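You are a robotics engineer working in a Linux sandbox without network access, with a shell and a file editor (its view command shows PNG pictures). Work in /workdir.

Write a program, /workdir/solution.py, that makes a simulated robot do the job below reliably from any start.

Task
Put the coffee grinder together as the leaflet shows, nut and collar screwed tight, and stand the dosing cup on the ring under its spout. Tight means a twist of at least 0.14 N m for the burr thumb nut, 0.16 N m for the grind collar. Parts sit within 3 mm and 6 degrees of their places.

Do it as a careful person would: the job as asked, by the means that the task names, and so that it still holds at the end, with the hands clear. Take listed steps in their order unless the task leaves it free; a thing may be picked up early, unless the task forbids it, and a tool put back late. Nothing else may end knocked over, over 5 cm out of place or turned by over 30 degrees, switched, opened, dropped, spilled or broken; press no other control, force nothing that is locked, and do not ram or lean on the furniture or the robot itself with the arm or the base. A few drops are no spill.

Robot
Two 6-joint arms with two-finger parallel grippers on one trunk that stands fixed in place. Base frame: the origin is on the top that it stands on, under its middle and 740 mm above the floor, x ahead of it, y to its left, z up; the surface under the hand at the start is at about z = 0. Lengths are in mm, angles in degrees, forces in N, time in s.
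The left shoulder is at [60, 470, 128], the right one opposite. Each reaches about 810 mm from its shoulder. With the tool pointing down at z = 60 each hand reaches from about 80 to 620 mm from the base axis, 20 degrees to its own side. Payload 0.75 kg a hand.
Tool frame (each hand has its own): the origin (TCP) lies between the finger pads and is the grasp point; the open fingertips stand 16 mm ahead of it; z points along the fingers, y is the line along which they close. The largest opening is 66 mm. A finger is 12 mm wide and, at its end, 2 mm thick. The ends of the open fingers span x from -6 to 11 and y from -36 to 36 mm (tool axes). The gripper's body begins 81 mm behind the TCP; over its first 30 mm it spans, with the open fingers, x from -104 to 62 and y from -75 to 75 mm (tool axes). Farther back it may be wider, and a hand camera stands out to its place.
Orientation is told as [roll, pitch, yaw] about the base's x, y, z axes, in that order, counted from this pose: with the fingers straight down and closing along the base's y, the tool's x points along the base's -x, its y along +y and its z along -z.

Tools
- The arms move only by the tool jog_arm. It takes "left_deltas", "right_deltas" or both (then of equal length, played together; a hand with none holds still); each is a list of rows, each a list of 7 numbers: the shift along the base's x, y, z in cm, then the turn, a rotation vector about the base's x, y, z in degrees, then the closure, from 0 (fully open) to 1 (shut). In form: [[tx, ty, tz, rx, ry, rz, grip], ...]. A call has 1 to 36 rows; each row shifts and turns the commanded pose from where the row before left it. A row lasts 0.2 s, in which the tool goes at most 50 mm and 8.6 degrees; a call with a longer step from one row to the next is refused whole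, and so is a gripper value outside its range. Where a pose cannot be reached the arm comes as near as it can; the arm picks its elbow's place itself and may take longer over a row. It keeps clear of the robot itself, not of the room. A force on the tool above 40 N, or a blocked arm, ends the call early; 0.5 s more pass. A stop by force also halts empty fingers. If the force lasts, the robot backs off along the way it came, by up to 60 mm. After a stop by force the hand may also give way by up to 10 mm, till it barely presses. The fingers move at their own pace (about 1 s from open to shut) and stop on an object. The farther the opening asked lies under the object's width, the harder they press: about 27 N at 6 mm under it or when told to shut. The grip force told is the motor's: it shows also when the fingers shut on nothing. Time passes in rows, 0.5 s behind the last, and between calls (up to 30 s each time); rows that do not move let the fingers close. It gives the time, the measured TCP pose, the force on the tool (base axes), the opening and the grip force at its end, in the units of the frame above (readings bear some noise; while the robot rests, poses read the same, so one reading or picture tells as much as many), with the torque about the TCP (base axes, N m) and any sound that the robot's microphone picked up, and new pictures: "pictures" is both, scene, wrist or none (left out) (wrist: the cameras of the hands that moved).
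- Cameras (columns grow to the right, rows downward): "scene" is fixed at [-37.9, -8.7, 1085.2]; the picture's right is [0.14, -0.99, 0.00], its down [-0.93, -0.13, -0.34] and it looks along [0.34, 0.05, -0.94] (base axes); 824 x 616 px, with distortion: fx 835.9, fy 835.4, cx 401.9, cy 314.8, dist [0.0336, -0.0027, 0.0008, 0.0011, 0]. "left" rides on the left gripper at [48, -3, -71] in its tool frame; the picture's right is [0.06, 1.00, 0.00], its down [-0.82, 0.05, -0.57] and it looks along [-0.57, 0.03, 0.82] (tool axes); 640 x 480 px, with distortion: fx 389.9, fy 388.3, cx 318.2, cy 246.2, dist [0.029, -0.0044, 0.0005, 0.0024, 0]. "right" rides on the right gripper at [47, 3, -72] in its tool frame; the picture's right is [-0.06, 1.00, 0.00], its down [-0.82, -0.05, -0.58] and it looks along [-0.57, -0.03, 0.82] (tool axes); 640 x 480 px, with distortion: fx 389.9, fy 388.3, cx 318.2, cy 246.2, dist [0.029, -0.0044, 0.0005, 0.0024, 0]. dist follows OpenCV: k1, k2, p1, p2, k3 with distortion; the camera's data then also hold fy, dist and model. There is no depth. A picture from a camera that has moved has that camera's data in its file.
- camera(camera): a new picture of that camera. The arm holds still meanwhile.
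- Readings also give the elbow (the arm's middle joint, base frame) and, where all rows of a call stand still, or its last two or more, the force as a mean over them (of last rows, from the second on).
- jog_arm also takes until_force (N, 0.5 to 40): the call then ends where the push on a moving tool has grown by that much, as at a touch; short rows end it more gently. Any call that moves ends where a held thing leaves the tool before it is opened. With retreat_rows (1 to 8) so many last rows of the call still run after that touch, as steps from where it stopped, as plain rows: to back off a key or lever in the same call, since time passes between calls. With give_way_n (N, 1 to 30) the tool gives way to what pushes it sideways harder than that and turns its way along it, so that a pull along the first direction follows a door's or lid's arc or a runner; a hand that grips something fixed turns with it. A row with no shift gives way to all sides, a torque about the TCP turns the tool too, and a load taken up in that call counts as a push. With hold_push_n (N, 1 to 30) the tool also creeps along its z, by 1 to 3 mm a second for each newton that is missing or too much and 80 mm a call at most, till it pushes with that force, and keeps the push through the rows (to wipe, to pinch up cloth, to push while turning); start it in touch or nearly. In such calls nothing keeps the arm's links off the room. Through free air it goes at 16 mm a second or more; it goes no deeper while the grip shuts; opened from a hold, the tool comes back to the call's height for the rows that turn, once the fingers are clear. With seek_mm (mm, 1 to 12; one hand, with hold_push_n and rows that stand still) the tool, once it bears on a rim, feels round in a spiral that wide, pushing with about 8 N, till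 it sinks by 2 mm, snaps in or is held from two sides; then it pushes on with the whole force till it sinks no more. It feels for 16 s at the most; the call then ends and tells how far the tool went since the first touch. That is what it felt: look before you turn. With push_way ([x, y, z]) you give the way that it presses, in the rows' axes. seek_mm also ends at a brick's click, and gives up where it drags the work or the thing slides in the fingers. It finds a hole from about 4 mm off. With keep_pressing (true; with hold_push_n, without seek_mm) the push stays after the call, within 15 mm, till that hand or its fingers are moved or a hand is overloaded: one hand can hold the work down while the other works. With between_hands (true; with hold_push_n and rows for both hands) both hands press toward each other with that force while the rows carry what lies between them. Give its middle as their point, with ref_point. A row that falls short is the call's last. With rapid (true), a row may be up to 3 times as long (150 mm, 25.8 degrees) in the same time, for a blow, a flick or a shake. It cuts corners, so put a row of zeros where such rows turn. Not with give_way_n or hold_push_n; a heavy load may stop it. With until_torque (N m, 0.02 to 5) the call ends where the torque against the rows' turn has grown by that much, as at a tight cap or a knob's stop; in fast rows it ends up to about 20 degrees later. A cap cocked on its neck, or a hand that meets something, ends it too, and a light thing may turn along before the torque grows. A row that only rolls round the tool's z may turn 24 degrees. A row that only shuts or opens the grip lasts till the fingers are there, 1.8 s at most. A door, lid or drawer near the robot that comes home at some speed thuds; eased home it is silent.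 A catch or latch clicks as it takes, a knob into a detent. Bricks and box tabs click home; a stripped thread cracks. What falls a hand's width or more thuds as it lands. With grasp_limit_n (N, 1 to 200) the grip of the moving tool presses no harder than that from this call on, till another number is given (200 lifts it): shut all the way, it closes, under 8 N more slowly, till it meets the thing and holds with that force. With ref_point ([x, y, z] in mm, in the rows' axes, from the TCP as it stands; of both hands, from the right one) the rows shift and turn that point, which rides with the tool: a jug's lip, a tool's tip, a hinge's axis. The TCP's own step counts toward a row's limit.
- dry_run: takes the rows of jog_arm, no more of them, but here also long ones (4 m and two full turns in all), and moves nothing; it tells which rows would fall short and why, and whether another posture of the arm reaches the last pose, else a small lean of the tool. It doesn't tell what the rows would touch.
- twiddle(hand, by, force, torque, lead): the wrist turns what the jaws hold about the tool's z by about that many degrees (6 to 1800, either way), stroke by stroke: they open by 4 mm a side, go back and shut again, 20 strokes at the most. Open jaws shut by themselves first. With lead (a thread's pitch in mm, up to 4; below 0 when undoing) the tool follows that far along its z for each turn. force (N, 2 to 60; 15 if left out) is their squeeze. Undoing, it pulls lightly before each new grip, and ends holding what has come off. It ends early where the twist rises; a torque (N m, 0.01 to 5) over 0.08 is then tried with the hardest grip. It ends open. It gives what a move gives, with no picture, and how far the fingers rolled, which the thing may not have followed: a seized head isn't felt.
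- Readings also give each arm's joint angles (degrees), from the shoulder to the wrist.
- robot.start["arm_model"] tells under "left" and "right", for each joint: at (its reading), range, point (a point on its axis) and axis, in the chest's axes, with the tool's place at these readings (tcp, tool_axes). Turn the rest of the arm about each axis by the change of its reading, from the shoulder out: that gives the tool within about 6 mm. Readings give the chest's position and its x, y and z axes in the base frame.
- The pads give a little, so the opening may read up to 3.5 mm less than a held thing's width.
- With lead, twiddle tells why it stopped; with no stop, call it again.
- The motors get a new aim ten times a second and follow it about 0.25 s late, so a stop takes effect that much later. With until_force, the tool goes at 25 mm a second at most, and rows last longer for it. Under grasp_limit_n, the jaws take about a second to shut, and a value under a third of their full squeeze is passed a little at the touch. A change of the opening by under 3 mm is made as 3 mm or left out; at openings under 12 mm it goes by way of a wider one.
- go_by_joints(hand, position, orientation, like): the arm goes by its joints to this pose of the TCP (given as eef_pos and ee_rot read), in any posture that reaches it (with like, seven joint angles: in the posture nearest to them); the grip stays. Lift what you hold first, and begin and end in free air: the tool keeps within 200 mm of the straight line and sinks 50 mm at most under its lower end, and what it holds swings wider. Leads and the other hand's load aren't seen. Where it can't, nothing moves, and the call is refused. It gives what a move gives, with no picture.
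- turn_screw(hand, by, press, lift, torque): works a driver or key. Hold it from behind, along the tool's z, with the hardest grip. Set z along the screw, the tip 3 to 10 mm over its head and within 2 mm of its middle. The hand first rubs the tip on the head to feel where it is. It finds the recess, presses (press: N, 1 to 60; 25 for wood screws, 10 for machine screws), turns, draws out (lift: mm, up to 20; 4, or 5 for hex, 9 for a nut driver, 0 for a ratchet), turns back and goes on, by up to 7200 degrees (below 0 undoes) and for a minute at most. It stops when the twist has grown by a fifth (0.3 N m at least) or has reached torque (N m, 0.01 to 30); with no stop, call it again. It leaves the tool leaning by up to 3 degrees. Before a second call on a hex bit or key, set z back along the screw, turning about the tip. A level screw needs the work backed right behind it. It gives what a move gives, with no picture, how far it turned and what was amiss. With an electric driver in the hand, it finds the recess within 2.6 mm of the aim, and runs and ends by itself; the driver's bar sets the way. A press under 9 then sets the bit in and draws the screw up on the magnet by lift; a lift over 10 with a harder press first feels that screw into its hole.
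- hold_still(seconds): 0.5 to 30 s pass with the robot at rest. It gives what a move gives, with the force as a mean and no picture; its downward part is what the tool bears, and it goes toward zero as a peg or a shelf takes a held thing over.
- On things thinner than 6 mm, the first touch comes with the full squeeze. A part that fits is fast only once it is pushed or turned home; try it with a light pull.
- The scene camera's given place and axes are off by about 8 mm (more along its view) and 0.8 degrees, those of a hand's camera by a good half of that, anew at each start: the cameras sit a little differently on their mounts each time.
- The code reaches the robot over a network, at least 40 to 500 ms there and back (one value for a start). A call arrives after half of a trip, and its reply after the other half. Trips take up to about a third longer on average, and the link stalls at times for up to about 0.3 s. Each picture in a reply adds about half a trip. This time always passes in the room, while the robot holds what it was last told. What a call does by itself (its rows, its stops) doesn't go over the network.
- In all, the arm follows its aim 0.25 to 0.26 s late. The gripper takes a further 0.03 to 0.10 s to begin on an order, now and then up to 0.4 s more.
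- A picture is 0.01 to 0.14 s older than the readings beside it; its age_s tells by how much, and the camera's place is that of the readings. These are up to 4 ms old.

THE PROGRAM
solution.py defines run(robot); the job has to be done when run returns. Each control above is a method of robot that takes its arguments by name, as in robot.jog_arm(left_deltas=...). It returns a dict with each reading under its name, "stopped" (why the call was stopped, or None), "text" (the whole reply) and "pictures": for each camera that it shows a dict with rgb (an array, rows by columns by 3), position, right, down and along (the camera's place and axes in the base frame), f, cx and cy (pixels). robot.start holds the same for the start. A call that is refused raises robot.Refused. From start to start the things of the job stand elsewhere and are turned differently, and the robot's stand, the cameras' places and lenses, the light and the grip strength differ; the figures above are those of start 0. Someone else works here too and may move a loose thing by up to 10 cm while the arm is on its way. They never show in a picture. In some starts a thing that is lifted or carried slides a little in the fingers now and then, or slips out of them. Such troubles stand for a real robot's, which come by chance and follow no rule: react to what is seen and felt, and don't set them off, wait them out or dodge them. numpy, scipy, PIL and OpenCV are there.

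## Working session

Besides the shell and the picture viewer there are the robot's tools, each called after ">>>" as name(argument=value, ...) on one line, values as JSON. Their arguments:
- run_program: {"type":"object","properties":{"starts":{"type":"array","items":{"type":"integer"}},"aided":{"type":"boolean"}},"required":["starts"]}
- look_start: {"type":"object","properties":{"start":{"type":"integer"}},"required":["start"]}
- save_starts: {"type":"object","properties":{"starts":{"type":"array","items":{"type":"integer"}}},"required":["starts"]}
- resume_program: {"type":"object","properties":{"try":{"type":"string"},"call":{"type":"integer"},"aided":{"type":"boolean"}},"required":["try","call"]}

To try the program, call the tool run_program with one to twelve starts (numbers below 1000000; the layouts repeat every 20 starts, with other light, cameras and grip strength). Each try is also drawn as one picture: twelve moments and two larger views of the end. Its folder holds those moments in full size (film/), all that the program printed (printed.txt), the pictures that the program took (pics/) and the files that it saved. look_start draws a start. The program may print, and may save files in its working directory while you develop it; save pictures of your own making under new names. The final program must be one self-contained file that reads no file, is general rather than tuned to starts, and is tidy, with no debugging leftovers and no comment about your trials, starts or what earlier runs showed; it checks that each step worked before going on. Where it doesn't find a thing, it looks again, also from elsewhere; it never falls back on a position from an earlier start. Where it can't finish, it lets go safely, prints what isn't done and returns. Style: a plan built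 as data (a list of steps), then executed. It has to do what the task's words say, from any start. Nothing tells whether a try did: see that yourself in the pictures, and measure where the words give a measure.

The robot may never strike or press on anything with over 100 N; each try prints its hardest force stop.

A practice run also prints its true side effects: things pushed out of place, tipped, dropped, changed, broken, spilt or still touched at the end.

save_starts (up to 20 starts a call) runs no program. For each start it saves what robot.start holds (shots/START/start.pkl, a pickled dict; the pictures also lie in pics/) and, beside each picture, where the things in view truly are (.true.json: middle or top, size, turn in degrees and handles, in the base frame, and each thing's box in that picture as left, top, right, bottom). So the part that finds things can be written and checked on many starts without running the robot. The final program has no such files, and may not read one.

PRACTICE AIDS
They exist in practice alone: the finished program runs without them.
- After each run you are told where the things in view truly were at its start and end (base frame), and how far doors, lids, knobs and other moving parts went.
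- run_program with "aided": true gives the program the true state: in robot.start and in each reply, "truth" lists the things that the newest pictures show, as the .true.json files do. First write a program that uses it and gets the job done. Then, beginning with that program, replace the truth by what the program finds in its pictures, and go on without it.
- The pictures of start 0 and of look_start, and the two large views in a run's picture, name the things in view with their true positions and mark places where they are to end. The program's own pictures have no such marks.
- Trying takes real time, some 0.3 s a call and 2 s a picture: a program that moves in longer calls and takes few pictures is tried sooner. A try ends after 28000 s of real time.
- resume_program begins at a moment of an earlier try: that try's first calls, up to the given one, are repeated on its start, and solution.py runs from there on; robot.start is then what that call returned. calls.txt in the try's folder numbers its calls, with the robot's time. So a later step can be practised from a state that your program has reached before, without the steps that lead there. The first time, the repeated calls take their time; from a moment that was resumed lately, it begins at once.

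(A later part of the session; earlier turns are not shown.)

```bash
cd /workdir && cp solution.py dev/final_c.py && rm -rf src_s10 && cp -r src src_s10 && sed -n 420,900p solution.py
```

```text
    @cached_property
    def tone(self):
        """Log brightness, greenness and warmth."""
        return np.log(cv2.GaussianBlur(np.float32(self.rgb), (0, 0), .7) + 30) @ self.TONES.T

    @cached_property
    def texture(self):
        return self.tone[..., 0] - cv2.GaussianBlur(self.tone[..., 0], (0, 0), 3)

    @cached_property
    def hues(self):
        """The same picture with edges by colour alone, for a thing whose highlights outshine its outline."""
        twin = copy(self)
        twin.texture, twin.tone = self.texture, cv2.GaussianBlur(self.tone * np.float32([0, 8, 3]), (0, 0), 1.5)
        twin.__dict__.pop("ridges", None)
        return twin

    @cached_property
    def ridges(self):
        """How well each pixel bears out an edge, for each direction of the edge's normal."""
        gx, gy = (cv2.Sobel(self.tone, cv2.CV_32F, *order, scale=1 / 8) for order in ((1, 0), (0, 1)))
        xx, xy, yy = (gx * gx).sum(2), (gx * gy).sum(2), (gy * gy).sum(2)
        maps = []
        for angle in np.arange(self.BINS) * 2 * np.pi / self.BINS:
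            aligned = np.maximum((xx - yy) * float(np.cos(angle)) + 2 * xy * float(np.sin(angle)), 0)
            strength = (aligned / (xx + yy + .025 ** 2)) ** 2
            maps.append(np.uint8(255 * cv2.GaussianBlur(strength, (0, 0), 1)) * self.free)
        return np.array(maps)

    @cached_property
    def table_tone(self):
        """The tones that the bare table would have, on a coarse grid."""
        tones = self.tone[4::8, 4::8]
        green = (tones[..., 1] > .06) & (abs(tones[..., 2]) < .1) & (self.free[4::8, 4::8] > 0)
        usual = np.median(tones[green] if green.any() else tones.reshape(-1, 3), axis=0)
        weight = np.float32(np.dstack([green & (abs(tones[..., 0] - usual[0]) < .4)] * 3))
        total, share = (cv2.GaussianBlur(image, (0, 0), 4) for image in (tones * weight, weight))
        return (total + .02 * usual) / (share + .02)

    def coloured(self, colours):
        """The pixels whose tones, counted from the table's, lie within the bounds of one of the colours."""
        tone = self.tone - cv2.resize(self.table_tone, self.free.shape[::-1])
        return np.max([cv2.inRange(tone, *np.float64(bounds).T.copy()) for bounds in colours], axis=0) & self.free

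    def project(self, points):
        depth = np.maximum(points[..., 2], 1.)
        x, y = np.clip(points[..., 0] / depth, -2, 2), np.clip(points[..., 1] / depth, -2, 2)
        r, (k1, k2, p1, p2, _) = x * x + y * y, self.lens
        gain = 1 + k1 * r + k2 * r * r
        return np.stack([x * gain + 2 * p1 * x * y + p2 * (r + 2 * x * x),
                         y * gain + p1 * (r + 2 * y * y) + 2 * p2 * x * y], -1) * self.focal + self.middle

    def rays(self, pixels):
        plain = (np.float64(pixels).reshape(-1, 1, 2) - self.middle) / self.focal
        xy = cv2.undistortPoints(plain, np.eye(3), self.lens).reshape(-1, 2)
        return unit(np.c_[xy, np.ones(len(xy))])

    def read(self, image, pixels):
        i = np.rint(pixels).astype(int)
        return image[i[..., 1].clip(0, image.shape[0] - 1), i[..., 0].clip(0, image.shape[1] - 1)]

    def usable(self, pixels):
        inside = (pixels > 3) & (pixels < np.array(self.free.shape[::-1]) - 4)
        return inside.all(-1) & (self.read(self.free, pixels) > 0)

    def hide(self, mask, points, margin):
        """Blanks the outline of these points, given in the camera's frame."""
        points = points[points[:, 2] > 5]
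        if len(points) > 2:
            hull = cv2.convexHull(np.int32(self.project(points)))
            cv2.fillPoly(mask, [hull], 0)
            cv2.polylines(mask, [hull], True, 0, 2 * margin + 1)

    def offsets(self, pixels, normals, width):
        """How far the nearest edge lies along each normal, and how far it can be trusted."""
        reach = int(2.5 * width + 1.5)
        steps = np.arange(-reach - 2., reach + 3)
        line = pixels[:, None] + steps[:, None] * normals[:, None]
        sideways = normals[:, None, ::-1] * (1, -1)
        profile = sum(cv2.remap(self.tone, np.float32(line + k * sideways), None, cv2.INTER_LINEAR,
                                borderMode=cv2.BORDER_REPLICATE) for k in (-1.5, 0, 1.5)) / 3
        slope = norm(profile[:, 2:] - profile[:, :-2]) / 2
        before, here, after = slope[:, :-2], slope[:, 1:-1], slope[:, 2:]
        peak = (here > before) & (here >= after) & self.usable(line[:, 2:-2])
        place = steps[2:-2] + peak * (before - after) / np.minimum(before - 2 * here + after, -1e-9) / 2
        weight = (peak * here ** 2 / (here ** 2 + .03 ** 2) * np.sqrt(here / .1).clip(0, 1.5)
                  * np.exp(-.5 * (place / width) ** 2))
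        total = weight.sum(1)
        return (weight * place).sum(1) / (total + 1e-12), total / (total + .15)


RAY_STEPS = np.cumsum(np.linspace(.6, 9, 50))


def unhidden(rows, pose, blockers):
    """The rows whose points, given in the frame of a pose, no (shape, pose) pair hides from the camera."""
    for blocker, where in blockers:
        start = apply(inv(where) @ pose, rows[:, :3])
        towards = inv(where)[:3, 3] - start
        way, length = unit(towards), norm(towards)
        closest = ((blocker.centre - start) * way).sum(1).clip(0, length)
        near = np.flatnonzero(norm(start + closest[:, None] * way - blocker.centre) < blocker.radius)
        if len(near):
            steps = np.maximum(closest[near] - blocker.radius, 0)[:, None] + RAY_STEPS
            steps = np.minimum(steps, length[near, None])[:, :int(12 + 3.2 * blocker.radius ** .5)]
            gaps = blocker.distance(start[near, None] + steps[..., None] * way[near, None])
            hit = (gaps < np.minimum(.06 * steps * (where is not pose), 2.5) - .25).any(1)
            rows = np.delete(rows, near[hit], axis=0)
    return rows[apply(pose, rows[:, :3])[:, 2] > 20]


def visible_edges(shape, pose, others):
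    itself = [] if isinstance(shape, Coil) else [(shape, pose)]
    return unhidden(shape.edges(inv(pose)[:3, 3]), pose, itself + list(others))


def imaged(picture, pose, lines):
    """The pixels of edges and their normals in the picture."""
    pixels = picture.project(apply(pose, lines[:, :3]))
    along = unit(picture.project(apply(pose, lines[:, :3] + .1 * lines[:, 3:])) - pixels)
    return pixels, along[:, ::-1] * (1, -1)


def pixel_slopes(picture, pose, points, normals):
    """How far points move along the normals in the picture for a twist of their body."""
    seen = apply(pose, points)
    scaled = normals * picture.focal / seen[:, 2:]
    slope = np.c_[scaled, -(scaled * seen[:, :2]).sum(1) / seen[:, 2]] @ pose[:3, :3]
    return np.hstack([slope, np.cross(points, slope)])


@dataclass
class Fit:
    """A pose in the camera's frame; the picture asks for rows @ twist = values."""
    pose: np.ndarray
    rows: np.ndarray
    values: np.ndarray
    support: float
    count: int
    surprise: float

    @property
    def merit(self):
        return self.support - .003 * self.surprise ** 2


def slide(picture, shape, pose, covariance, others):
    """Shifts the outline over the picture, as far as the covariance allows, to where it fits best."""
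    lines = visible_edges(shape, pose, others)
    if len(lines) < 12:
        return 0, pose
    pixels, normals = imaged(picture, pose, lines[::1 + len(lines) // 160])
    slopes = pixel_slopes(picture, pose, np.tile(shape.centre, (2, 1)), np.eye(2))
    doubt = slopes @ covariance @ slopes.T + .25 * np.eye(2)
    span = np.minimum(3.5 * np.sqrt(np.diag(doubt)), 70).astype(int) // 2
    moves = 2 * np.array(list(product(*(range(-s, s + 1) for s in span))))
    bins = np.rint(np.arctan2(normals[:, 1], normals[:, 0]) * picture.BINS / np.pi).astype(int) % picture.BINS
    at = np.rint(pixels).astype(int) + moves[:, None]
    height, width = picture.free.shape
    found = picture.ridges[bins, at[..., 1].clip(0, height - 1), at[..., 0].clip(0, width - 1)]
    usable = picture.usable(at)
    score = (found * usable).sum(1) / 255 / (usable.sum(1) + .15 * len(pixels) + 5)
    score -= .004 * ((moves @ np.linalg.inv(doubt)) * moves).sum(1)
    best = score.argmax()
    return score[best], pose @ exp(covariance @ slopes.T @ np.linalg.solve(doubt, moves[best]))


def winding(picture, coil, pose, others):
    """From 0.5 to 1: how plainly a coil's turns show. Also 1 where the picture cannot resolve them."""
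    points = unhidden(coil.front(inv(pose)[:3, 3]), pose, others)
    pixels = picture.project(apply(pose, points[:, :3]))
    usable = picture.usable(pixels)
    pitch = norm(np.subtract(*picture.project(apply(pose, [coil.centre, coil.centre + coil.PITCH * Z]))))
    if pitch < 4.5 or usable.sum() < 40:
        return 1
    waves = np.tanh(5 * picture.read(picture.texture, pixels)) * np.exp(1j * points[:, 3])
    return min(.5 + 6 * abs(waves[usable].mean()), 1)


def refine(picture, shape, pose, expected, covariance, others):
    """Draws the edges of a shape onto those of the picture."""
    prior = np.linalg.inv(covariance)
    for step, width in enumerate((3, 3, 2, 2, 1.4, 1.4, 1, 1, .8, .8, .8, .8)):
        if step in (0, 4, 8):
            lines = visible_edges(shape, pose, others)
            lines = lines[picture.usable(imaged(picture, pose, lines)[0])]
            if len(lines) < 12:
                return None
        pixels, normals = imaged(picture, pose, lines)
        offsets, trust = picture.offsets(pixels, normals, width)
        slopes = pixel_slopes(picture, pose, lines[:, :3], normals)
        weighted = slopes.T * trust / (.4 ** 2 * (1 + len(lines) / 40))
        information, pull = weighted @ slopes, weighted @ offsets
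        departure = log(inv(expected) @ pose)
        twist = np.linalg.solve(information + prior, pull - prior @ departure)
        pose = pose @ exp(twist)
    size, axes = np.linalg.eigh(information)
    root = np.sqrt(np.maximum(size, 1e-9))
    support = trust.mean() * (winding(picture, shape, pose, others) if isinstance(shape, Coil) else 1)
    return Fit(pose, (axes * root).T, axes.T @ (pull - information @ twist) / root,
               support, len(lines), float(np.sqrt(departure @ prior @ departure)))


def locate(picture, shape, guesses, covariance, others=(), keep=2):
    """The best fit that the guessed poses lead to, or None."""
    slid = sorted(((*slide(picture, shape, guess, covariance, others), guess) for guess in guesses),
                  key=lambda entry: -entry[0])
    fits = [refine(picture, shape, pose, guess, covariance, others) for _, pose, guess in slid[:keep]]
    return max(filter(None, fits), key=lambda fit: fit.merit, default=None)


class Likeness:
    """How a held part looked in its hand's camera: the fine texture at points of its surface."""
    SLIDES = np.array(list(product(np.arange(-5, 5.1, .8), [0], np.arange(-9, 9.1, .6), range(-24, 25, 3))))
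    NUDGES = np.array(list(product((0, -1, 1), repeat=4))) * (1, .5, 1, 4)

    def __init__(self, picture, shape, pose, pivot):
        self.pose, self.pivot = pose, pivot
        outline = picture.project(apply(pose, shape.skin))
        pixels = np.stack(np.meshgrid(*np.linspace(outline.min(0), outline.max(0), 64).T), -1).reshape(-1, 2)
        rays = picture.rays(pixels) @ pose[:3, :3]
        points = np.tile(inv(pose)[:3, 3], (len(rays), 1))
        for _ in range(25):
            points += rays * np.minimum(shape.distance(points), 50)[:, None]
        points = points[(shape.distance(points) < .2) & picture.usable(pixels)]
        self.points = np.random.default_rng(0).permutation(points)
        self.texture = self.sample(picture, np.zeros((1, 4)), None)[0]

    def drop_hidden(self, others):
        rows = unhidden(np.c_[self.points, self.texture], self.pose, others)
        self.points, self.texture = rows[:, :3], rows[:, 3]

    def motions(self, slides):
        """A slide is a shift in the part's frame and a turn about the line between the pads."""
        T = np.tile(np.eye(4), (len(slides), 1, 1))
        T[:, :3, :3] = Rotation.from_rotvec(slides[:, 3:] * DEG * Y).as_matrix()
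        T[:, :3, 3] = slides[:, :3] + self.pivot
        return T @ shift(-self.pivot)

    def sample(self, picture, slides, count):
        poses = self.pose @ self.motions(slides)
        pixels = picture.project(self.points[:count] @ poses[:, :3, :3].swapaxes(1, 2) + poses[:, None, :3, 3])
        return np.tanh(5 * cv2.remap(picture.texture, np.float32(pixels), None, cv2.INTER_LINEAR))

    def merits(self, picture, slides, count=None):
        then = unit(self.texture[:count])
        batches = np.array_split(slides, 1 + len(slides) // 400)
        agreement = [unit(self.sample(picture, some, count)) @ then for some in batches]
        return np.concatenate(agreement) - .02 * norm(slides * (2, 3, .5, .3))

    def track(self, picture):
        """The likeliest slide since then, its merit, and the merit of no slide at all."""
        results = []
        for slide in [np.zeros(4), *self.SLIDES[np.argsort(-self.merits(picture, self.SLIDES, 400))[:4]]]:
            for step in (.4, .4, .2, .2, .1):
                merits = self.merits(picture, slide + step * self.NUDGES)
                slide = slide + step * self.NUDGES[merits.argmax()]
            results.append((slide, merits.max()))
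        return *max(results, key=itemgetter(1)), self.merits(picture, np.zeros((1, 4)))[0]


# ---------------------------------------------------------------- the map

SHOVED, SEATED, LOOSE = spread(4, .01, .01, 2), spread(.7, 1, 1, .01), spread(3.5, 4, 5, .01)


class Place:
    """One stay of a thing: its pose in the world, or in the tool frame of the hand that holds it.

    sigma tells how well the pose was known at first, and drift how the thing may stray from it later.
    """

    def __init__(self, shape, pose, sigma, drift=SHOVED, hand=None):
        self.shape, self.pose, self.expected = shape, pose, pose
        self.sigma, self.drift, self.hand, self.likeness = sigma, drift, hand, None


@dataclass(eq=False)
class Thing:
    """A thing with its colours; a part also has the height and width at which it is pinched."""
    name: str
    shape: object
    colours: list
    pinch: float = 0
    width: float = 0
    squeeze: float = 200
    place: Place = None
    last_spot: np.ndarray = field(default_factory=lambda: np.zeros(3))
    taken_from: np.ndarray = None
    misses: tuple = ()
    reviews: int = 0

    @property
    def middle(self):
        return apply(self.place.pose, self.shape.centre)

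    def put(self, pose, sigma, drift=SHOVED, hand=None):
        self.place = Place(self.shape, pose, sigma, drift, hand)
        return self

    def hold(self, hand, pose, shift_sigma, pivot_sigma):
        self.put(pose, np.array([shift_sigma, .25, shift_sigma, .6 * DEG, pivot_sigma * DEG, 1e-4]), None, hand)


def inventory():
    """The things, in the order in which they are sought. A colour bounds brightness, greenness and warmth."""
    red = (-2, 1), (-1, -.24), (.1, 1)
    white = (.15, 1), (-.16, -.05), (-.02, .12)
    pine = (-.2, 1), (-.15, -.02), (.13, .32)
    blue = (-2, 1), (-.3, .05), (-1, -.14)
    black = (-3, -.55), (-.2, -.01), (-.07, .07)
    oak = (-.6, 1), (-.15, -.01), (.17, .4)
    amber = (-1.1, -.25), (-.15, .01), (.08, .32)
    brass = (-1, 1), (.02, .4), (.2, .7)
    steel = (-.9, 1), (-.2, -.05), (-.06, .06)
    dim = (-2, -.22), (-.2, .04), (-.06, .06)
    return [
        Thing("grinder", Grinder(), [red]),
        Thing("leaflet", Leaflet(), [white]),
        Thing("ring burr", RING, [blue], pinch=25.5, width=57.5),
        Thing("collar", COLLAR, [black], pinch=44.5, width=57.5),
        Thing("lid", LID, [oak], pinch=19, width=17.7),
        Thing("spring block", Box([0, 0, 8], [75, 22, 8], 1), [pine]),
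        Thing("hopper", HOPPER, [amber], pinch=56, width=57.5, squeeze=15),
        Thing("cup", CUP, [steel], pinch=42, width=54, squeeze=15),
        Thing("thumb nut", NUT, [brass], pinch=8.5, width=19.9),
        Thing("cone burr", CONE, [steel, dim], pinch=26, width=17.7),
        *(Thing(f"spring {number}", SPRING, [steel], pinch=20, width=9.6) for number in (1, 2, 3)),
    ]


@dataclass
class Sight:
    hand: str
    joints: dict
    place: Place
    pose: np.ndarray
    rows: np.ndarray
    values: np.ndarray


class World:
    """The things and the rigs, adjusted together to everything that the cameras have seen."""
    JITTER = spread(.25, .25, .05, .05)

    def __init__(self):
        self.rigs = {hand: Rig(hand) for hand in SIDE}
        self.things, self.sights = {thing.name: thing for thing in inventory()}, []
        self.slots = {hand: 18 * i + np.arange(18) for i, hand in enumerate(SIDE)}
        self.covariance = np.diag(np.tile(Rig.SIGMA, 2) ** 2)
        self.grinder, self.wall = self.things["grinder"], 640

    def pose(self, place, joints):
        return self.rigs[place.hand].tool(joints[place.hand]) @ place.pose if place.hand else place.pose

    def camera(self, picture):
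        rig = self.rigs[picture.hand]
        return rig.tool(picture.joints[picture.hand]) @ rig.mount

    def predict(self, hand, joints, place):
        """A place's pose in a camera's frame, and its slopes for the errors of both rigs."""
        rig, slopes = self.rigs[hand], np.zeros((6, 36))
        if place.hand == hand:
            seen = inv(rig.mount) @ place.pose
        else:
            pose, (tool, twists) = self.pose(place, joints), rig.twists(joints[hand])
            seen, into = inv(tool @ rig.mount) @ pose, adjoint(inv(pose))
            slopes[:, self.slots[hand][:12]] = -into @ twists
            if place.hand:
                slopes[:, self.slots[place.hand][:12]] = into @ self.rigs[place.hand].twists(joints[place.hand])[1]
        slopes[:, self.slots[hand][12:]] = -adjoint(inv(seen))
        return seen, slopes

    def noise(self, hand, place, seen):
        """What a single picture may differ by from the map, through the readings and the shape's flaws."""
        shape, flaw = place.shape, place.shape.flaw
        sizing = np.r_[shape.centre - inv(seen)[:3, 3], 0, 0, 0] * flaw / shape.widest
        jitter = adjoint(inv(seen)) * self.JITTER * (place.hand != hand)
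        misfit = adjoint(shift(shape.centre)) * spread(flaw / 1.5, flaw * 2, 70 * flaw / shape.radius, .1)
        return np.outer(sizing, sizing) + jitter @ jitter.T + misfit @ misfit.T

    def expect(self, picture, place):
        """Where a place should be in the camera's frame, with the covariance of that."""
        seen, slopes = self.predict(picture.hand, picture.joints, place)
        if place in self.slots:
            index, slopes = np.r_[:36, self.slots[place]], np.hstack([slopes, np.eye(6)])
            doubt = slopes @ self.covariance[np.ix_(index, index)] @ slopes.T
        else:
            doubt = slopes @ self.covariance[:36, :36] @ slopes.T + np.diag(place.sigma ** 2)
        return seen, 2 * doubt + self.noise(picture.hand, place, seen)

    def known(self, *but):
        return [thing for thing in self.things.values() if thing.place and thing not in but]

    def blockers(self, picture, but):
        view = inv(self.camera(picture))
        return [(thing.shape, view @ self.pose(thing.place, picture.joints)) for thing in self.known(but)]

    def record(self, picture, place, fit):
        noise = self.noise(picture.hand, place, fit.pose)
        whiten = np.linalg.inv(np.linalg.cholesky(np.eye(6) + fit.rows @ noise @ fit.rows.T))
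        self.sights.append(Sight(picture.hand, picture.joints, place, fit.pose,
                                 whiten @ fit.rows, whiten @ fit.values))
        if place not in self.slots:
            self.slots[place] = len(self.covariance) + np.arange(6)
            self.covariance = block_diag(self.covariance, np.diag(place.sigma ** 2))

    def adjust(self, rounds=2):
        """Robust Gauss-Newton steps over all rigs and places."""
        places = list(self.slots)[2:]
        weight = np.concatenate([Rig.SIGMA] * 2 + [place.sigma for place in places]) ** -2.
        for _ in range(rounds):
            departure = np.concatenate([rig.errors for rig in self.rigs.values()]
                                       + [log(inv(place.expected) @ place.pose) for place in places])
            normal, pull = np.diag(weight), -weight * departure
            for sight in self.sights:
                seen, slopes = self.predict(sight.hand, sight.joints, sight.place)
                miss = sight.values - sight.rows @ log(inv(sight.pose) @ seen)
                rows, index = sight.rows @ np.hstack([slopes, np.eye(6)]), np.r_[:36, self.slots[sight.place]]
                trust = 1 / np.sqrt(1 + miss @ miss / 9)
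                normal[np.ix_(index, index)] += trust * rows.T @ rows
                pull[index] += trust * rows.T @ miss
            self.covariance = np.linalg.inv(normal)
            step = self.covariance @ pull
            for hand, rig in self.rigs.items():
                rig.correct(rig.errors + step[self.slots[hand]])
            for place in places:
                place.pose = place.pose @ exp(step[self.slots[place]])

    def fit(self, picture, thing, place=None):
        """Fits a thing's edges near where it is expected; None if too little of it shows."""
        place = place or thing.place
        seen, covariance = self.expect(picture, place)
        if isinstance(thing.shape, Coil) and abs(self.pose(place, picture.joints)[2, 2]) < .3:
            picture = picture.hues
        return locate(picture, thing.shape, [seen], covariance, self.blockers(picture, thing))

    def sight(self, picture, thing, least=.5):
        """Enters a picture of a thing in the map; returns the fit, or None if there is no good one."""
        fit = self.fit(picture, thing)
        if fit is None or fit.support < least:
            return None
        self.record(picture, thing.place, fit)
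        return fit

    def follow(self, picture, thing):
        """Corrects the map by a picture of a thing. True: it shows; False: it is gone; None: no telling."""
        old = thing.place
        if old.hand == picture.hand:
            return self.follow_load(picture, thing)
        places = [old] if old.drift is None else [old, Place(thing.shape, old.pose, old.drift, old.drift)]
        options = [(fit, place) for place in places if (fit := self.fit(picture, thing, place))]
        if not options:
            return None
        fit, place = max(options, key=lambda option: option[0].merit + .05 * (option[1] is old))
        if fit.support < .5:
            return None if fit.support > .36 or fit.count < 25 else False
        thing.place = place
        self.record(picture, place, fit)
        self.adjust(1 + (place is not old))
        return True

    def follow_load(self, picture, part):
        """Follows a part in the camera's own hand, where it looks the same for as long as it does not slide."""
        old, steady = part.place, False
        if old.likeness:
            old.likeness.drop_hidden(self.blockers(picture, part))
        if old.likeness and len(old.likeness.points) > 50:
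            slide, merit, unmoved = old.likeness.track(picture)
            steady = .12 < merit < unmoved + .1
            if not steady:
                doubt = .4 * norm(slide * (1, 1, .6, .2)) + 12 * max(.35 - merit, 0)
                motion = old.likeness.motions(slide[None] * (merit > .5))[0]
                part.hold(old.hand, old.pose @ motion, .5 + doubt, 1 + 2 * doubt)
        if not steady and not isinstance(part.shape, Coil) and self.sight(picture, part):
            self.adjust()
        seen = self.predict(picture.hand, picture.joints, part.place)[0]
        part.place.likeness = Likeness(picture, part.shape, seen, part.pinch * Z)
        return steady
```

```bash
cd /workdir && sed -n 900,1460p solution.py
```

```text
# ---------------------------------------------------------------- keeping clear

FULL_OPENING, LIFT, BACK = 66, 45, 32
GRIPPER_BODY = np.array([*product((-32, -2, 28), (-75, -50, -25, 0, 25, 50, 75), (-81, -108)),
                         *product((-106, -80, -55), (-23, 0, 23), (-99, -145)),
                         *product((42, 62), (-10, 10), (-72, -102))], float)
CUBE = np.array(list(product((-1, 1), repeat=3)))


def finger_points(opening):
    fingers = Fingers(opening)
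    sections = [fingers.corners(side, depth) for side in (1, -1)
                for depth in (0, 4, 8, 13, 19, 26, 34, 43, 53, 65, 80)]
    return np.vstack(sections + [(corners + np.roll(corners, 1, 0)) / 2 for corners in sections])


def limb_balls(frames):
    """Centres and radii of balls that cover an arm up to its gripper."""
    shoulder, elbow, wrist, tool = (frames[i][..., None, :3, 3] for i in (0, 2, 3, 5))
    share = np.linspace(0, 1, 7)[1:, None]
    centres = [shoulder + (elbow - shoulder) * share, elbow + (wrist - elbow) * share,
               wrist + (tool - wrist) * share[:2]]
    return np.concatenate(centres, -2), np.r_[[55] * 6, [45] * 8]


ARM_FOOT = Turned([(0, 0), (110, 0), (110, 20), (72, 20), (72, 85), (56, 85), (56, 160), (0, 160)], [], [])
PEDESTAL = Turned([(0, 0), (52, 0), (52, 52), (46, 52), (46, 80), (32, 80), (32, 112), (0, 112)], [], [])
FIXTURES = [(PEDESTAL, np.eye(4)), (Box([0, 0, 400], [18, 18, 400], 18), shift(100 * Z) @ turn(Y, -25))]
FIXTURES += [(shape, shift([60, 470 * side, 0])) for side in SIDE.values()
             for shape in (ARM_FOOT, Box([-130, 0, 35], [75, 75, 35], 5))]


class Room:
    """Distances from one arm, with its load, to all else that is known."""

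    def __init__(self, world, hand, joints, opening, ignore=()):
        self.rig, self.wall = world.rigs[hand], world.wall
        things = world.known(*ignore)
        load = [apply(t.place.pose, t.shape.skin) for t in things if t.place.hand == hand]
        self.points = np.vstack([GRIPPER_BODY, finger_points(opening)] + load)
        self.padding = 5. * (np.arange(len(self.points)) < len(GRIPPER_BODY))
        self.solids = FIXTURES + [(t.shape, world.pose(t.place, joints)) for t in things if t.place.hand != hand]
        other = opposite(hand)
        frames = world.rigs[other].frames(joints[other])
        centres, radii = limb_balls(frames)
        self.balls = np.vstack([centres, apply(frames[-1], [(-50, 0, -100), (0, 0, -100), (0, 0, -25)])])
        self.radii = np.r_[radii, 85, 95, 60]

    def distance(self, points):
        """From points to the wall and to the things on the table."""
        gap = self.wall - points[..., 0]
        squares = (points * points).sum(-1)
        for shape, pose in self.solids:
            centre = apply(pose, shape.centre)
            near = squares - 2 * points @ centre + centre @ centre < (shape.radius + 90) ** 2
            if near.any():
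                gap[near] = np.minimum(gap[near], shape.distance(apply(inv(pose), points[near])))
        return gap

    def clearance(self, postures):
        frames = self.rig.frames(np.atleast_2d(postures))
        tool, hand = frames[-1], len(self.points)
        centres, sizes = limb_balls(frames)
        points = self.points @ tool[:, :3, :3].swapaxes(1, 2) + tool[:, None, :3, 3]
        points, radii = np.concatenate([points, centres[:, 3:]], 1), np.r_[self.padding, sizes[3:]]
        gap = np.minimum(points[..., 2], self.distance(points))
        few = np.r_[:len(GRIPPER_BODY):2, len(GRIPPER_BODY):hand:11, hand:len(radii)]
        gap[:, few] = np.minimum(gap[:, few], (norm(points[:, few, None] - self.balls) - self.radii).min(-1))
        upper_arm = norm(points[:, few[few < hand], None] - centres[:, None, :5]).min(-1) - 45
        off_axis = norm(frames[3][:, :2, 3] - self.rig.shoulder[:2]) - 40
        return np.min([(gap - radii).min(1), upper_arm.min(1), off_axis], axis=0).clip(max=50)

    def passable(self, a, b, margin):
        count = 2 + int(abs(b - a) @ (550, 550, 450, 220, 220, 110) / max(margin, 8))
        return self.clearance(np.linspace(a, b, count)).min() >= margin

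    def route(self, start, goal, margin=25):
        """Postures that lead from start to goal, found by growing a tree from each end."""
        margin = min(margin, self.clearance([start, goal]).min() - 3)
        dice, trees = np.random.default_rng(0), ([[start]], [[goal]])
        raised = np.array([0, -25, -10, 0, 0, 0]) * DEG
        if self.passable(start, goal, margin):
            return [goal]
        for attempt in range(300):
            middle = start + (goal - start) * dice.random() + raised * dice.random()
            via = np.clip(middle + dice.normal(size=6) * min(5 + attempt, 35) * DEG, *JOINT_RANGE)
            if self.clearance(via)[0] < 30:
                continue
            links = []
            for tree in trees:
                nearest = sorted(tree, key=lambda path: len(path) + norm(path[-1] - via))[:3]
                links.append(next((path for path in nearest if self.passable(path[-1], via, margin)), None))
                if links[-1]:
                    tree.append(links[-1] + [via])
            if all(links):
                return links[0][1:] + [via] + links[1][::-1]
        raise Trouble("no free way for the arm")


def opposite(hand):
    return "left" if hand == "right" else "right"


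# ---------------------------------------------------------------- moving an arm

RESTING = {hand: np.array([-15 * side, -32, 103, 0, 109, 0]) * DEG for hand, side in SIDE.items()}


class Arm:
    """One arm. Its joints stick: each comes to rest short of its aim, by an amount that is learnt."""

    def __init__(self, hand, cell):
        self.hand, self.cell, self.rig = hand, cell, cell.world.rigs[hand]
        self.closure, self.snags = 0., []
        self.lag = np.c_[[0, -.15, -.4, 0, 0, 0], [.15, .53, .38, .14, .24, .17]] * DEG
        self.lag_doubt = np.tile(np.diag([.3, .06]) ** 2 * DEG ** 2, (6, 1, 1))
        self.aim, self.anchored = self.lead(self.q, 0), False

    def reading(self, name):
        return self.cell.reply[f"{self.hand}_{name}"]

    @property
    def q(self):
        rotation = Rotation.from_euler("xyz", self.reading("ee_rot"), degrees=True).as_matrix()
        return posture(frame(rotation * (-1, 1, -1), self.reading("eef_pos") - self.rig.shoulder))

    @property
    def tool(self):
        return self.rig.tool(self.q)

    @property
    def opening(self):
        return self.reading("width")

    @property
    def other(self):
        return self.cell.arms[opposite(self.hand)]

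    @property
    def load(self):
        return next((thing for thing in self.cell.world.known() if thing.place.hand == self.hand), None)

    def grips(self, part):
        return -4 < self.opening - part.width < 2

    def joints(self, pose):
        q = self.rig.joints(pose)
        if not np.isfinite(q).all():
            raise Trouble(f"the {self.hand} arm cannot reach that far")
        return q

    def rows(self, aims, pace):
        """Rows of jog_arm through these aims, and the aim after each."""
        rows, after, last = [], [], self.aim
        for aim in aims:
            count = 1
            while True:
                steps = np.linspace(last, aim, count + 1)
                poses = chain(steps)[-1]
                shifts = np.diff(poses[:, :3, 3], axis=0)
                turns = Rotation.from_matrix(poses[1:, :3, :3] @ poses[:-1, :3, :3].swapaxes(1, 2)).as_rotvec() / DEG
                excess = max(norm(shifts).max() / pace, norm(turns).max() / 8.4)
                if excess <= 1:
                    break
                count = max(count + 1, int(count * excess))
            rows += np.c_[shifts / 10, turns, np.full(count, self.closure)].tolist()
            after += list(steps[1:])
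            last = aim
        return rows, after

    def play(self, aims, pace=45, **options):
        """Moves the aim through these postures; returns why the robot stopped early, or None."""
        rows, after = self.rows(aims, pace)
        for first in range(0, len(rows), 36):
            reply = self.cell.call("jog_arm", **{self.hand + "_deltas": rows[first:first + 36]}, **options)
            self.aim = after[first:first + 36][-1]
            if reply["stopped"] or "out of reach" in reply["text"]:
                self.aim, self.anchored = self.q, False
                return reply["stopped"] or "out of reach"
        return None

    def anchor(self):
        """Commands the aim outright, so that the rows count from a known pose."""
        if self.anchored:
            return
        pose = chain(self.aim)[-1]
        orientation = Rotation.from_matrix(pose[:3, :3] * (-1, 1, -1)).as_euler("xyz", degrees=True)
        like = self.aim / DEG * np.where([1, 0, 0, 1, 0, 1], -SIDE[self.hand], 1)
        with suppress(Trouble):
            self.cell.call("go_by_joints", hand=self.hand, position=(pose[:3, 3] + self.rig.shoulder).tolist(),
                           orientation=orientation.tolist(), like=np.insert(like, 2, 0).tolist())
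            self.anchored = True

    def lag_at(self, q):
        """Each joint's sag and its slack to either side; the shoulder's grow with the arm's weight on it."""
        lag = self.lag.copy()
        lag[1] += (6.7 * np.sin(q[1] + .2) + 4 * np.sin(q[1] + q[2])) * np.array([-.15, .07]) * DEG
        return lag

    def lead(self, q, heading):
        """The aim at which the joints come to rest at q when they move this way."""
        sag, slack = self.lag_at(q).T
        return q + sag + slack * np.sign(heading)

    def learn(self, before, travelled):
        q = self.q
        for joint, (moved, miss) in enumerate(zip(q - before, self.aim - self.lead(q, q - before))):
            doubt = self.lag_doubt[joint]
            doubt[0, 0] += (.005 * travelled) ** 2 + (.07 * DEG) ** 2
            if abs(moved) > .5 * DEG:
                way = np.array([1, np.sign(moved)])
                gain = doubt @ way / (way @ doubt @ way + (.2 * DEG) ** 2)
                self.lag[joint] += gain * miss
                doubt -= np.outer(gain, way @ doubt)
        off, slack = self.aim - self.lead(q, 0), self.lag_at(q)[:, 1] + .1 * DEG
        self.lag[:, 0] += off - np.clip(off, -slack, slack)

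    def push(self, path, pace=4):
        """Aims along these postures; the soft joints give way to whatever the hand meets."""
        headings = np.diff([self.q, *path], axis=0)
        aims = [self.lead(q, heading * (abs(heading) > .06 * DEG)) for q, heading in zip(path, headings)]
        stopped = self.play(aims + aims[-1:], pace)
        if stopped:
            self.snags.append(path[-1])
            raise Trouble(f"the {self.hand} arm stopped: {stopped}")

    def move(self, path, pace=45):
        """Moves through free air along these postures."""
        before = [self.q, *path]
        self.push(path, pace)
        if self.anchored:
            self.learn(before[-2], abs(path[-1] - before[0]).max())

    def line(self, pose):
        """Postures that take the tool straight to a pose."""
        start = self.tool
        way = log(inv(start) @ pose)
        count = 1 + int(norm(way[:3]) / 20 + norm(way[3:]) / (10 * DEG))
        return [self.joints(start @ exp(way * share)) for share in np.linspace(0, 1, count + 1)[1:]]

    def glide(self, pose, pace=8):
        self.move(self.line(pose), pace)

    def settle(self, pose, point, across=.5, along=1.2, tries=12):
        """Corrects the pose until a point of the tool frame is where it should be, or something is in the way."""
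        self.anchor()
        goal, lag, in_vain = apply(pose, point), self.lag.copy(), 0
        for attempt in range(tries):
            tool = self.tool
            miss = apply(tool, point) - goal
            level = abs(miss[2]) < along * (1 + attempt / 8)
            aligned = norm(log(inv(tool) @ pose)[3:]) < (1 + attempt / 4) * DEG
            if level and aligned and norm(miss[:2]) < across * (1 + attempt / 12):
                break
            if in_vain > 6.5:
                self.lag = lag
                self.push([self.q])
                break
            wanted = frame((tool if aligned else pose)[:3, :3], 0)
            self.move([self.joints(shift(goal + level * miss[2] * Z - apply(wanted, point)) @ wanted)], pace=10)
            moved = norm(apply(self.tool, point) - apply(tool, point))
            in_vain = in_vain + norm(miss) if moved < .35 * norm(miss) else 0
        if norm(apply(self.tool, point) - goal) > 2 + 2 * along:
            self.snags.append(self.q)
            raise Trouble(f"the {self.hand} hand does not get to the spot")

    def room(self):
        return Room(self.cell.world, self.hand, self.cell.joints, self.opening)

    def withdraw(self):
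        """Backs the hand out of a tight spot, the way along which it gains the most room."""
        for _ in range(3):
            room, tool = self.room(), self.tool
            best, goal = room.clearance(self.q)[0], None
            if best >= 20:
                return
            sideways = [turn(Z, yaw)[:3, 0] for yaw in range(0, 360, 45)]
            for way in [Z, -tool[:3, 2], *(unit(Z + side) for side in sideways), *sideways]:
                path = self.rig.joints(np.array([shift(way * step) @ tool for step in (2, 5, 9, 14, 21, 30)]))
                if comfort(path).min() > -5:
                    gaps = room.clearance(path)
                    if (merit := gaps.min() + .1 * (gaps[-1] - gaps.min()) + way[2]) > best:
                        best, goal = merit, shift(30 * way) @ tool
            if goal is None:
                return
            self.glide(goal)

    def travel(self, goal):
        self.withdraw()
        self.anchor()
        self.move(self.room().route(self.q, goal))

    def approach(self, pose):
        """Brings the hand to just behind a pose, the last stretch along its fingers."""
        near = pose @ shift(-BACK * Z)
        farther = [q for back in (28, 14) if comfort(q := self.rig.joints(near @ shift(-back * Z))) >= 0]
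        self.travel(farther[0] if farther else self.joints(near))
        self.glide(near)

    def rise(self, height):
        self.glide(shift(height * Z) @ self.tool, 10)

    def rest(self):
        if abs(self.q - RESTING[self.hand]).max() > 3 * DEG:
            self.travel(RESTING[self.hand])

    def set_opening(self, opening, **options):
        closure = float(np.clip(1 - opening / FULL_OPENING, 0, 1))
        if closure != self.closure or options:
            self.closure = closure
            self.play([self.aim] * 2, **options)


class Cell:
    """The robot with its latest readings, and what is known of the things around it."""

    def __init__(self, robot):
        self.robot, self.reply, self.world = robot, robot.start, World()
        self.arms = {hand: Arm(hand, self) for hand in SIDE}

    def call(self, tool, **arguments):
        try:
            self.reply = {**self.reply, "stopped": None, **getattr(self.robot, tool)(**arguments)}
        except self.robot.Refused as refusal:
            raise Trouble(f"{tool} was refused: {refusal}") from refusal
        return self.reply

    @property
    def joints(self):
        return {hand: arm.q for hand, arm in self.arms.items()}

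    def snapshot(self, arm):
        arm.play([arm.aim], pictures="wrist")
        return Picture(self.reply["pictures"][arm.hand], arm.hand, self.joints)

    def picture(self, arm):
        """A new picture from an arm's camera, with the robot's own parts left out."""
        picture = self.snapshot(arm)
        view = inv(self.world.camera(picture))
        for each in self.arms.values():
            for hull in Fingers(each.opening).hulls():
                picture.hide(picture.free, apply(view @ each.tool, hull), 4)
            for centre in limb_balls(each.rig.frames(each.q))[0][:9 if each is arm else None]:
                picture.hide(picture.free, apply(view, centre + 32 * CUBE), 4)
        picture.hide(picture.free, apply(view @ arm.other.tool, GRIPPER_BODY), 4)
        return picture

    def look(self, arm, *things):
        """Takes a picture and corrects the map by it; tells for each thing whether it shows."""
        picture = self.picture(arm)
        return [self.world.follow(picture, thing) for thing in things]


# ---------------------------------------------------------------- finding things

TABLE_DEPTH = 850
TABLE = (-.6, .4), (-.05, .05), (-.06, .06)
TABLE_IN_ANY_LIGHT = (-1.2, .8), (-.06, .1), (-.07, .07)
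HIDDEN, OTHER, BARE, HIT = range(4)


def resting(shape, rest):
    """The pose of a shape that lies in this attitude on the table, with its middle over the origin."""
    skin = apply(rest, shape.skin)
    return shift(-np.r_[skin[:, :2].mean(0), 0 if upright(rest) else skin[:, 2].min() - .6]) @ rest


def solids(world, *but):
    return FIXTURES + [(thing.shape, thing.place.pose) for thing in world.known(*but) if not thing.place.hand]


def uncovered(picture, view, covers):
    """The pixels that none of the (shape, pose) pairs covers."""
    shown = picture.free.copy()
    for skin in (apply(pose, shape.skin) for shape, pose in covers):
        picture.hide(shown, apply(view, np.vstack([skin, skin * (1, 1, 0)])), 1)
    shown[[0, -1]] = shown[:, [0, -1]] = 0
    return shown


class Search:
    """Looks over the table for the silhouette of a shape in a thing's colour, in several pictures at once."""

    def __init__(self, world, pictures, thing, shape):
        self.shape, self.views, self.wall = shape, [], world.wall
        self.middle, self.step = shape.skin.mean(0), .9 * shape.radius ** .5
        scales = np.linspace(.55, 1.45, 97)[np.random.default_rng(0).permutation(97)]
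        self.probes = self.middle + scales[:, None] * (np.resize(shape.skin, (97, 3)) - self.middle)
        self.inner = scales < 1
        self.solids = solids(world, thing)
        for picture in pictures:
            view = inv(world.camera(picture))
            marks = np.where(picture.coloured(thing.colours), HIT, np.where(picture.coloured([TABLE]), BARE, OTHER))
            self.views.append((picture, view, np.uint8(marks * uncovered(picture, view, self.solids))))

    def read(self, points, widen=0):
        """What each picture shows at the points."""
        for picture, view, marks in self.views:
            seen = apply(view, points)
            marks = cv2.dilate(marks, np.ones((widen, widen))) * (marks > 0) if widen else marks
            yield picture.read(marks, picture.project(seen)) * (seen[..., 2] > 60)

    def contrast(self, poses):
        """How much more of the colour lies inside the silhouette than around it, where the table should show."""
        points = np.float32(self.probes @ poses[:, :3, :3].swapaxes(1, 2) + poses[:, None, :3, 3])
        worth = np.where(self.inner[:, None], (0, 0, 0, 1), (0, -.4, 0, -1))
        total, seen = np.zeros((2,) + points.shape[:2])
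        for marks in self.read(points):
            total, seen = total + worth[range(len(worth)), marks], seen + (marks != HIDDEN)
        return sum(total[:, part].sum(1) / (seen[:, part].sum(1) + 40) for part in (self.inner, ~self.inner))

    def polish(self, pose, twist):
        for share in (.6, .6, .3, .3, .15):
            pivot = shift(apply(pose, self.middle))
            poses = np.array([pivot @ shift(self.step * (x * X + y * Y)) @ turn(Z, yaw * twist) @ inv(pivot) @ pose
                              for x, y, yaw in product((0, -share, share), repeat=3)])
            scores = self.contrast(poses)
            pose = poses[scores.argmax()]
        return scores.max(), pose

    def best(self, rests, count, around=0 * Z, within=np.inf):
        """The likeliest poses on the table near a spot, each with its contrast."""
        rests = np.array([resting(self.shape, rest) for rest in rests])
        height = np.mean([apply(rest, self.middle)[2] for rest in rests])
        area = (max(self.wall - TABLE_DEPTH + 15, -70), max(self.wall - 30, 660)), (-650, 650)
        spots = np.stack(np.meshgrid(*(np.arange(*span, self.step) for span in area), [height]), -1).reshape(-1, 3)
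        spots = spots[norm((spots - around)[:, :2]) < within]
        marks = np.reshape(list(self.read(np.float32(spots), widen=int(2 * self.step))), (len(self.views), len(spots)))
        spots = spots[(marks == HIT).sum(0) > .4 * (marks != HIDDEN).sum(0) + .3]
        for shape, pose in self.solids:
            spots = spots[shape.distance(apply(inv(pose), spots)) > 0]
        if not len(spots):
            return []
        poses = np.tile(rests, (len(spots), 1, 1, 1))
        poses[..., :2, 3] += spots[:, None, :2]
        scores = np.max([self.contrast(poses[:, k]) for k in range(0, len(rests), 1 + len(rests) // 3)], axis=0)
        poses = poses[np.argsort(-scores)[:150]].reshape(-1, 4, 4)
        scores, found = self.contrast(poses), []
        while len(found) < count and scores.max() > .05:
            pose = poses[scores.argmax()]
            found.append(self.polish(pose, 12))
            scores[norm(((poses - pose) @ np.r_[self.middle, 1])[:, :2]) < 1.5 * self.shape.radius] = 0
        return sorted(found, key=lambda entry: -entry[0])

    def fits_in(self, pose):
        skin = apply(pose, self.shape.skin)
        return all(shape.distance(apply(inv(where), skin)).min() > -4 for shape, where in self.solids)


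def showing(world, pictures, thing, place):
    """The pictures in which enough of a thing would show, those with the most first."""
    counts = []
    for picture in pictures:
        seen = world.predict(picture.hand, picture.joints, place)[0]
        pixels = picture.project(apply(seen, thing.shape.skin))
        counts.append(picture.usable(pixels).mean() * (apply(seen, thing.shape.centre)[2] > 60))
    return [pictures[i] for i in np.argsort(counts)[::-1] if counts[i] > .3]


def sight_in_all(world, pictures, thing):
    for picture in showing(world, pictures, thing, thing.place):
        if world.sight(picture, thing, least=.6) and thing.name == "grinder":
            world.adjust()
    world.adjust()


def find_grinder(world, pictures):
    grinder, body = world.grinder, Grinder.body
    for _, pose in Search(world, pictures, grinder, body).best(body.rests[:6], 1):
        poses = [shift(apply(pose, body.centre) * (1, 1, 0)) @ turn(Z, yaw) @ shift(-body.centre * (1, 1, 0))
                 for yaw in range(0, 360, 10)]
        places = [Place(grinder.shape, pose, spread(20, .2, .2, 8)) for pose in poses]
        for picture in showing(world, pictures, grinder, places[0]):
            guesses = [world.expect(picture, place)[0] for place in places]
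            fit = locate(picture, grinder.shape, guesses, world.expect(picture, places[0])[1], keep=10)
            if fit and fit.support > .68 and fit.count > 150:
                pose = world.camera(picture) @ fit.pose
                grinder.put(shift(pose[:3, 3] * (1, 1, 0)) @ turn(Z, bearing(pose[:3, 0])), spread(40, .2, .2, 10))
                world.record(picture, grinder.place, fit)
                world.adjust(3)
                sight_in_all(world, [other for other in pictures if other is not picture], grinder)
                return True
    return False


def find_wall(world, pictures):
    """The wall stands where the table ends."""
    depths = np.arange(560, 900, 5)
    spots = np.stack(np.meshgrid(np.arange(-400, 401, 20), depths, [0]), -1)[:, :, 0, [1, 0, 2]]
    marks = np.array(list(Search(world, pictures, world.grinder, Grinder.body).read(spots)))
    lead = np.cumsum((marks == BARE).sum((0, 2)) - (marks == OTHER).sum((0, 2)))
    world.wall = depths[lead.argmax()]


def at_rest(thing, pose):
    """A place on a level top, which leaves a thing free only to shift along it and turn on it."""
    if not thing.width:
        return Place(thing.shape, pose, np.array([8, 8, 4, 1 * DEG, 1 * DEG, 3 * DEG]))
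    if upright(pose):
        return Place(thing.shape, pose, spread(4, .2, .2, .01))
    up = abs(pose[2, :3])
    sigma = np.r_[.1 + 4 * np.sqrt(1.0001 - up ** 2), (.3 + 8 * up[:2]) * DEG, 1e-4]
    return Place(thing.shape, pose, sigma, sigma)


def backing(world, pictures, thing, place):
    """How well the edges in the pictures bear out a place."""
    fits = [fit for picture in showing(world, pictures, thing, place)[:5] if (fit := world.fit(picture, thing, place))]
    return sum(fit.support * fit.count for fit in fits) / (sum(fit.count for fit in fits) + 20)


def candidates(search, thing, around, within):
    """Poses at which a thing's colour shows, with their contrasts; a part within range may have fallen over."""
    shape = thing.shape
    if not thing.width:
        return search.best(shape.rests, 5, around, within)
    found = search.best(shape.rests[:1], 5, around, within)
    for contrast, pose in search.best(shape.rests[1:], 3, around, within) if np.isfinite(within) else ():
        spot = shift(apply(pose, search.middle) * (1, 1, 0))
        found += [(contrast, search.polish(spot @ resting(shape, rest), 0)[1]) for rest in shape.rests[1:]]
    return [(contrast, pose) for contrast, pose in found if search.fits_in(pose)]


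def find(world, pictures, thing, around=0 * Z, within=np.inf):
    """Seeks a thing on the table, at its supposed place and within a range of a spot, and enters it in the map."""
    supposed, thing.place, verdicts = [thing.place.pose] if thing.place else [], None, []
    if thing.name == "grinder":
        return find_grinder(world, pictures)
    search, axis = Search(world, pictures, thing, thing.shape), supposed[0][:3, 2] if supposed else Z
    poses = [(max(search.contrast(pose[None])[0], .2), pose) for pose in supposed]
    for contrast, pose in poses + candidates(search, thing, around, within):
        place = at_rest(thing, pose)
        merit = backing(world, pictures, thing, place) + contrast / 2
        misses = sum(norm(apply(pose, thing.shape.centre) - spot) < 12 for spot in thing.misses)
        if merit > .68 + .03 * misses ** 2 or not thing.width and contrast > .25:
            verdicts.append((merit - .1 * misses + .03 * pose[:3, 2] @ axis, place))
    if verdicts:
        thing.place = max(verdicts, key=itemgetter(0))[1]
        sight_in_all(world, pictures, thing)
    return bool(verdicts)


def on_table(world):
    """The small things that are loose on the table."""
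    return [thing for thing in world.known() if not thing.place.hand and thing.middle[2] < 60]


def neighbours(world, part, within):
    others = sorted(on_table(world), key=lambda thing: norm(thing.middle - part.middle))
    return [other for other in others if other is not part and norm(other.middle - part.middle) < within]


def disturbed(world, picture, part):
    """Whether a picture shows that a part's neighbour is gone, or something where the table should be bare."""
    fits = [world.fit(picture, other) for other in neighbours(world, part, 220)]
    around = np.vstack([circle(part.middle, radius, 36)[:, :3] for radius in (85, 170)])
    around = np.clip(around, (world.wall - TABLE_DEPTH + 60, -560, 0), (world.wall - 40, 560, 0))
    view, far = inv(world.camera(picture)), np.ones_like(picture.free)
    picture.hide(far, apply(view, around), 0)
```

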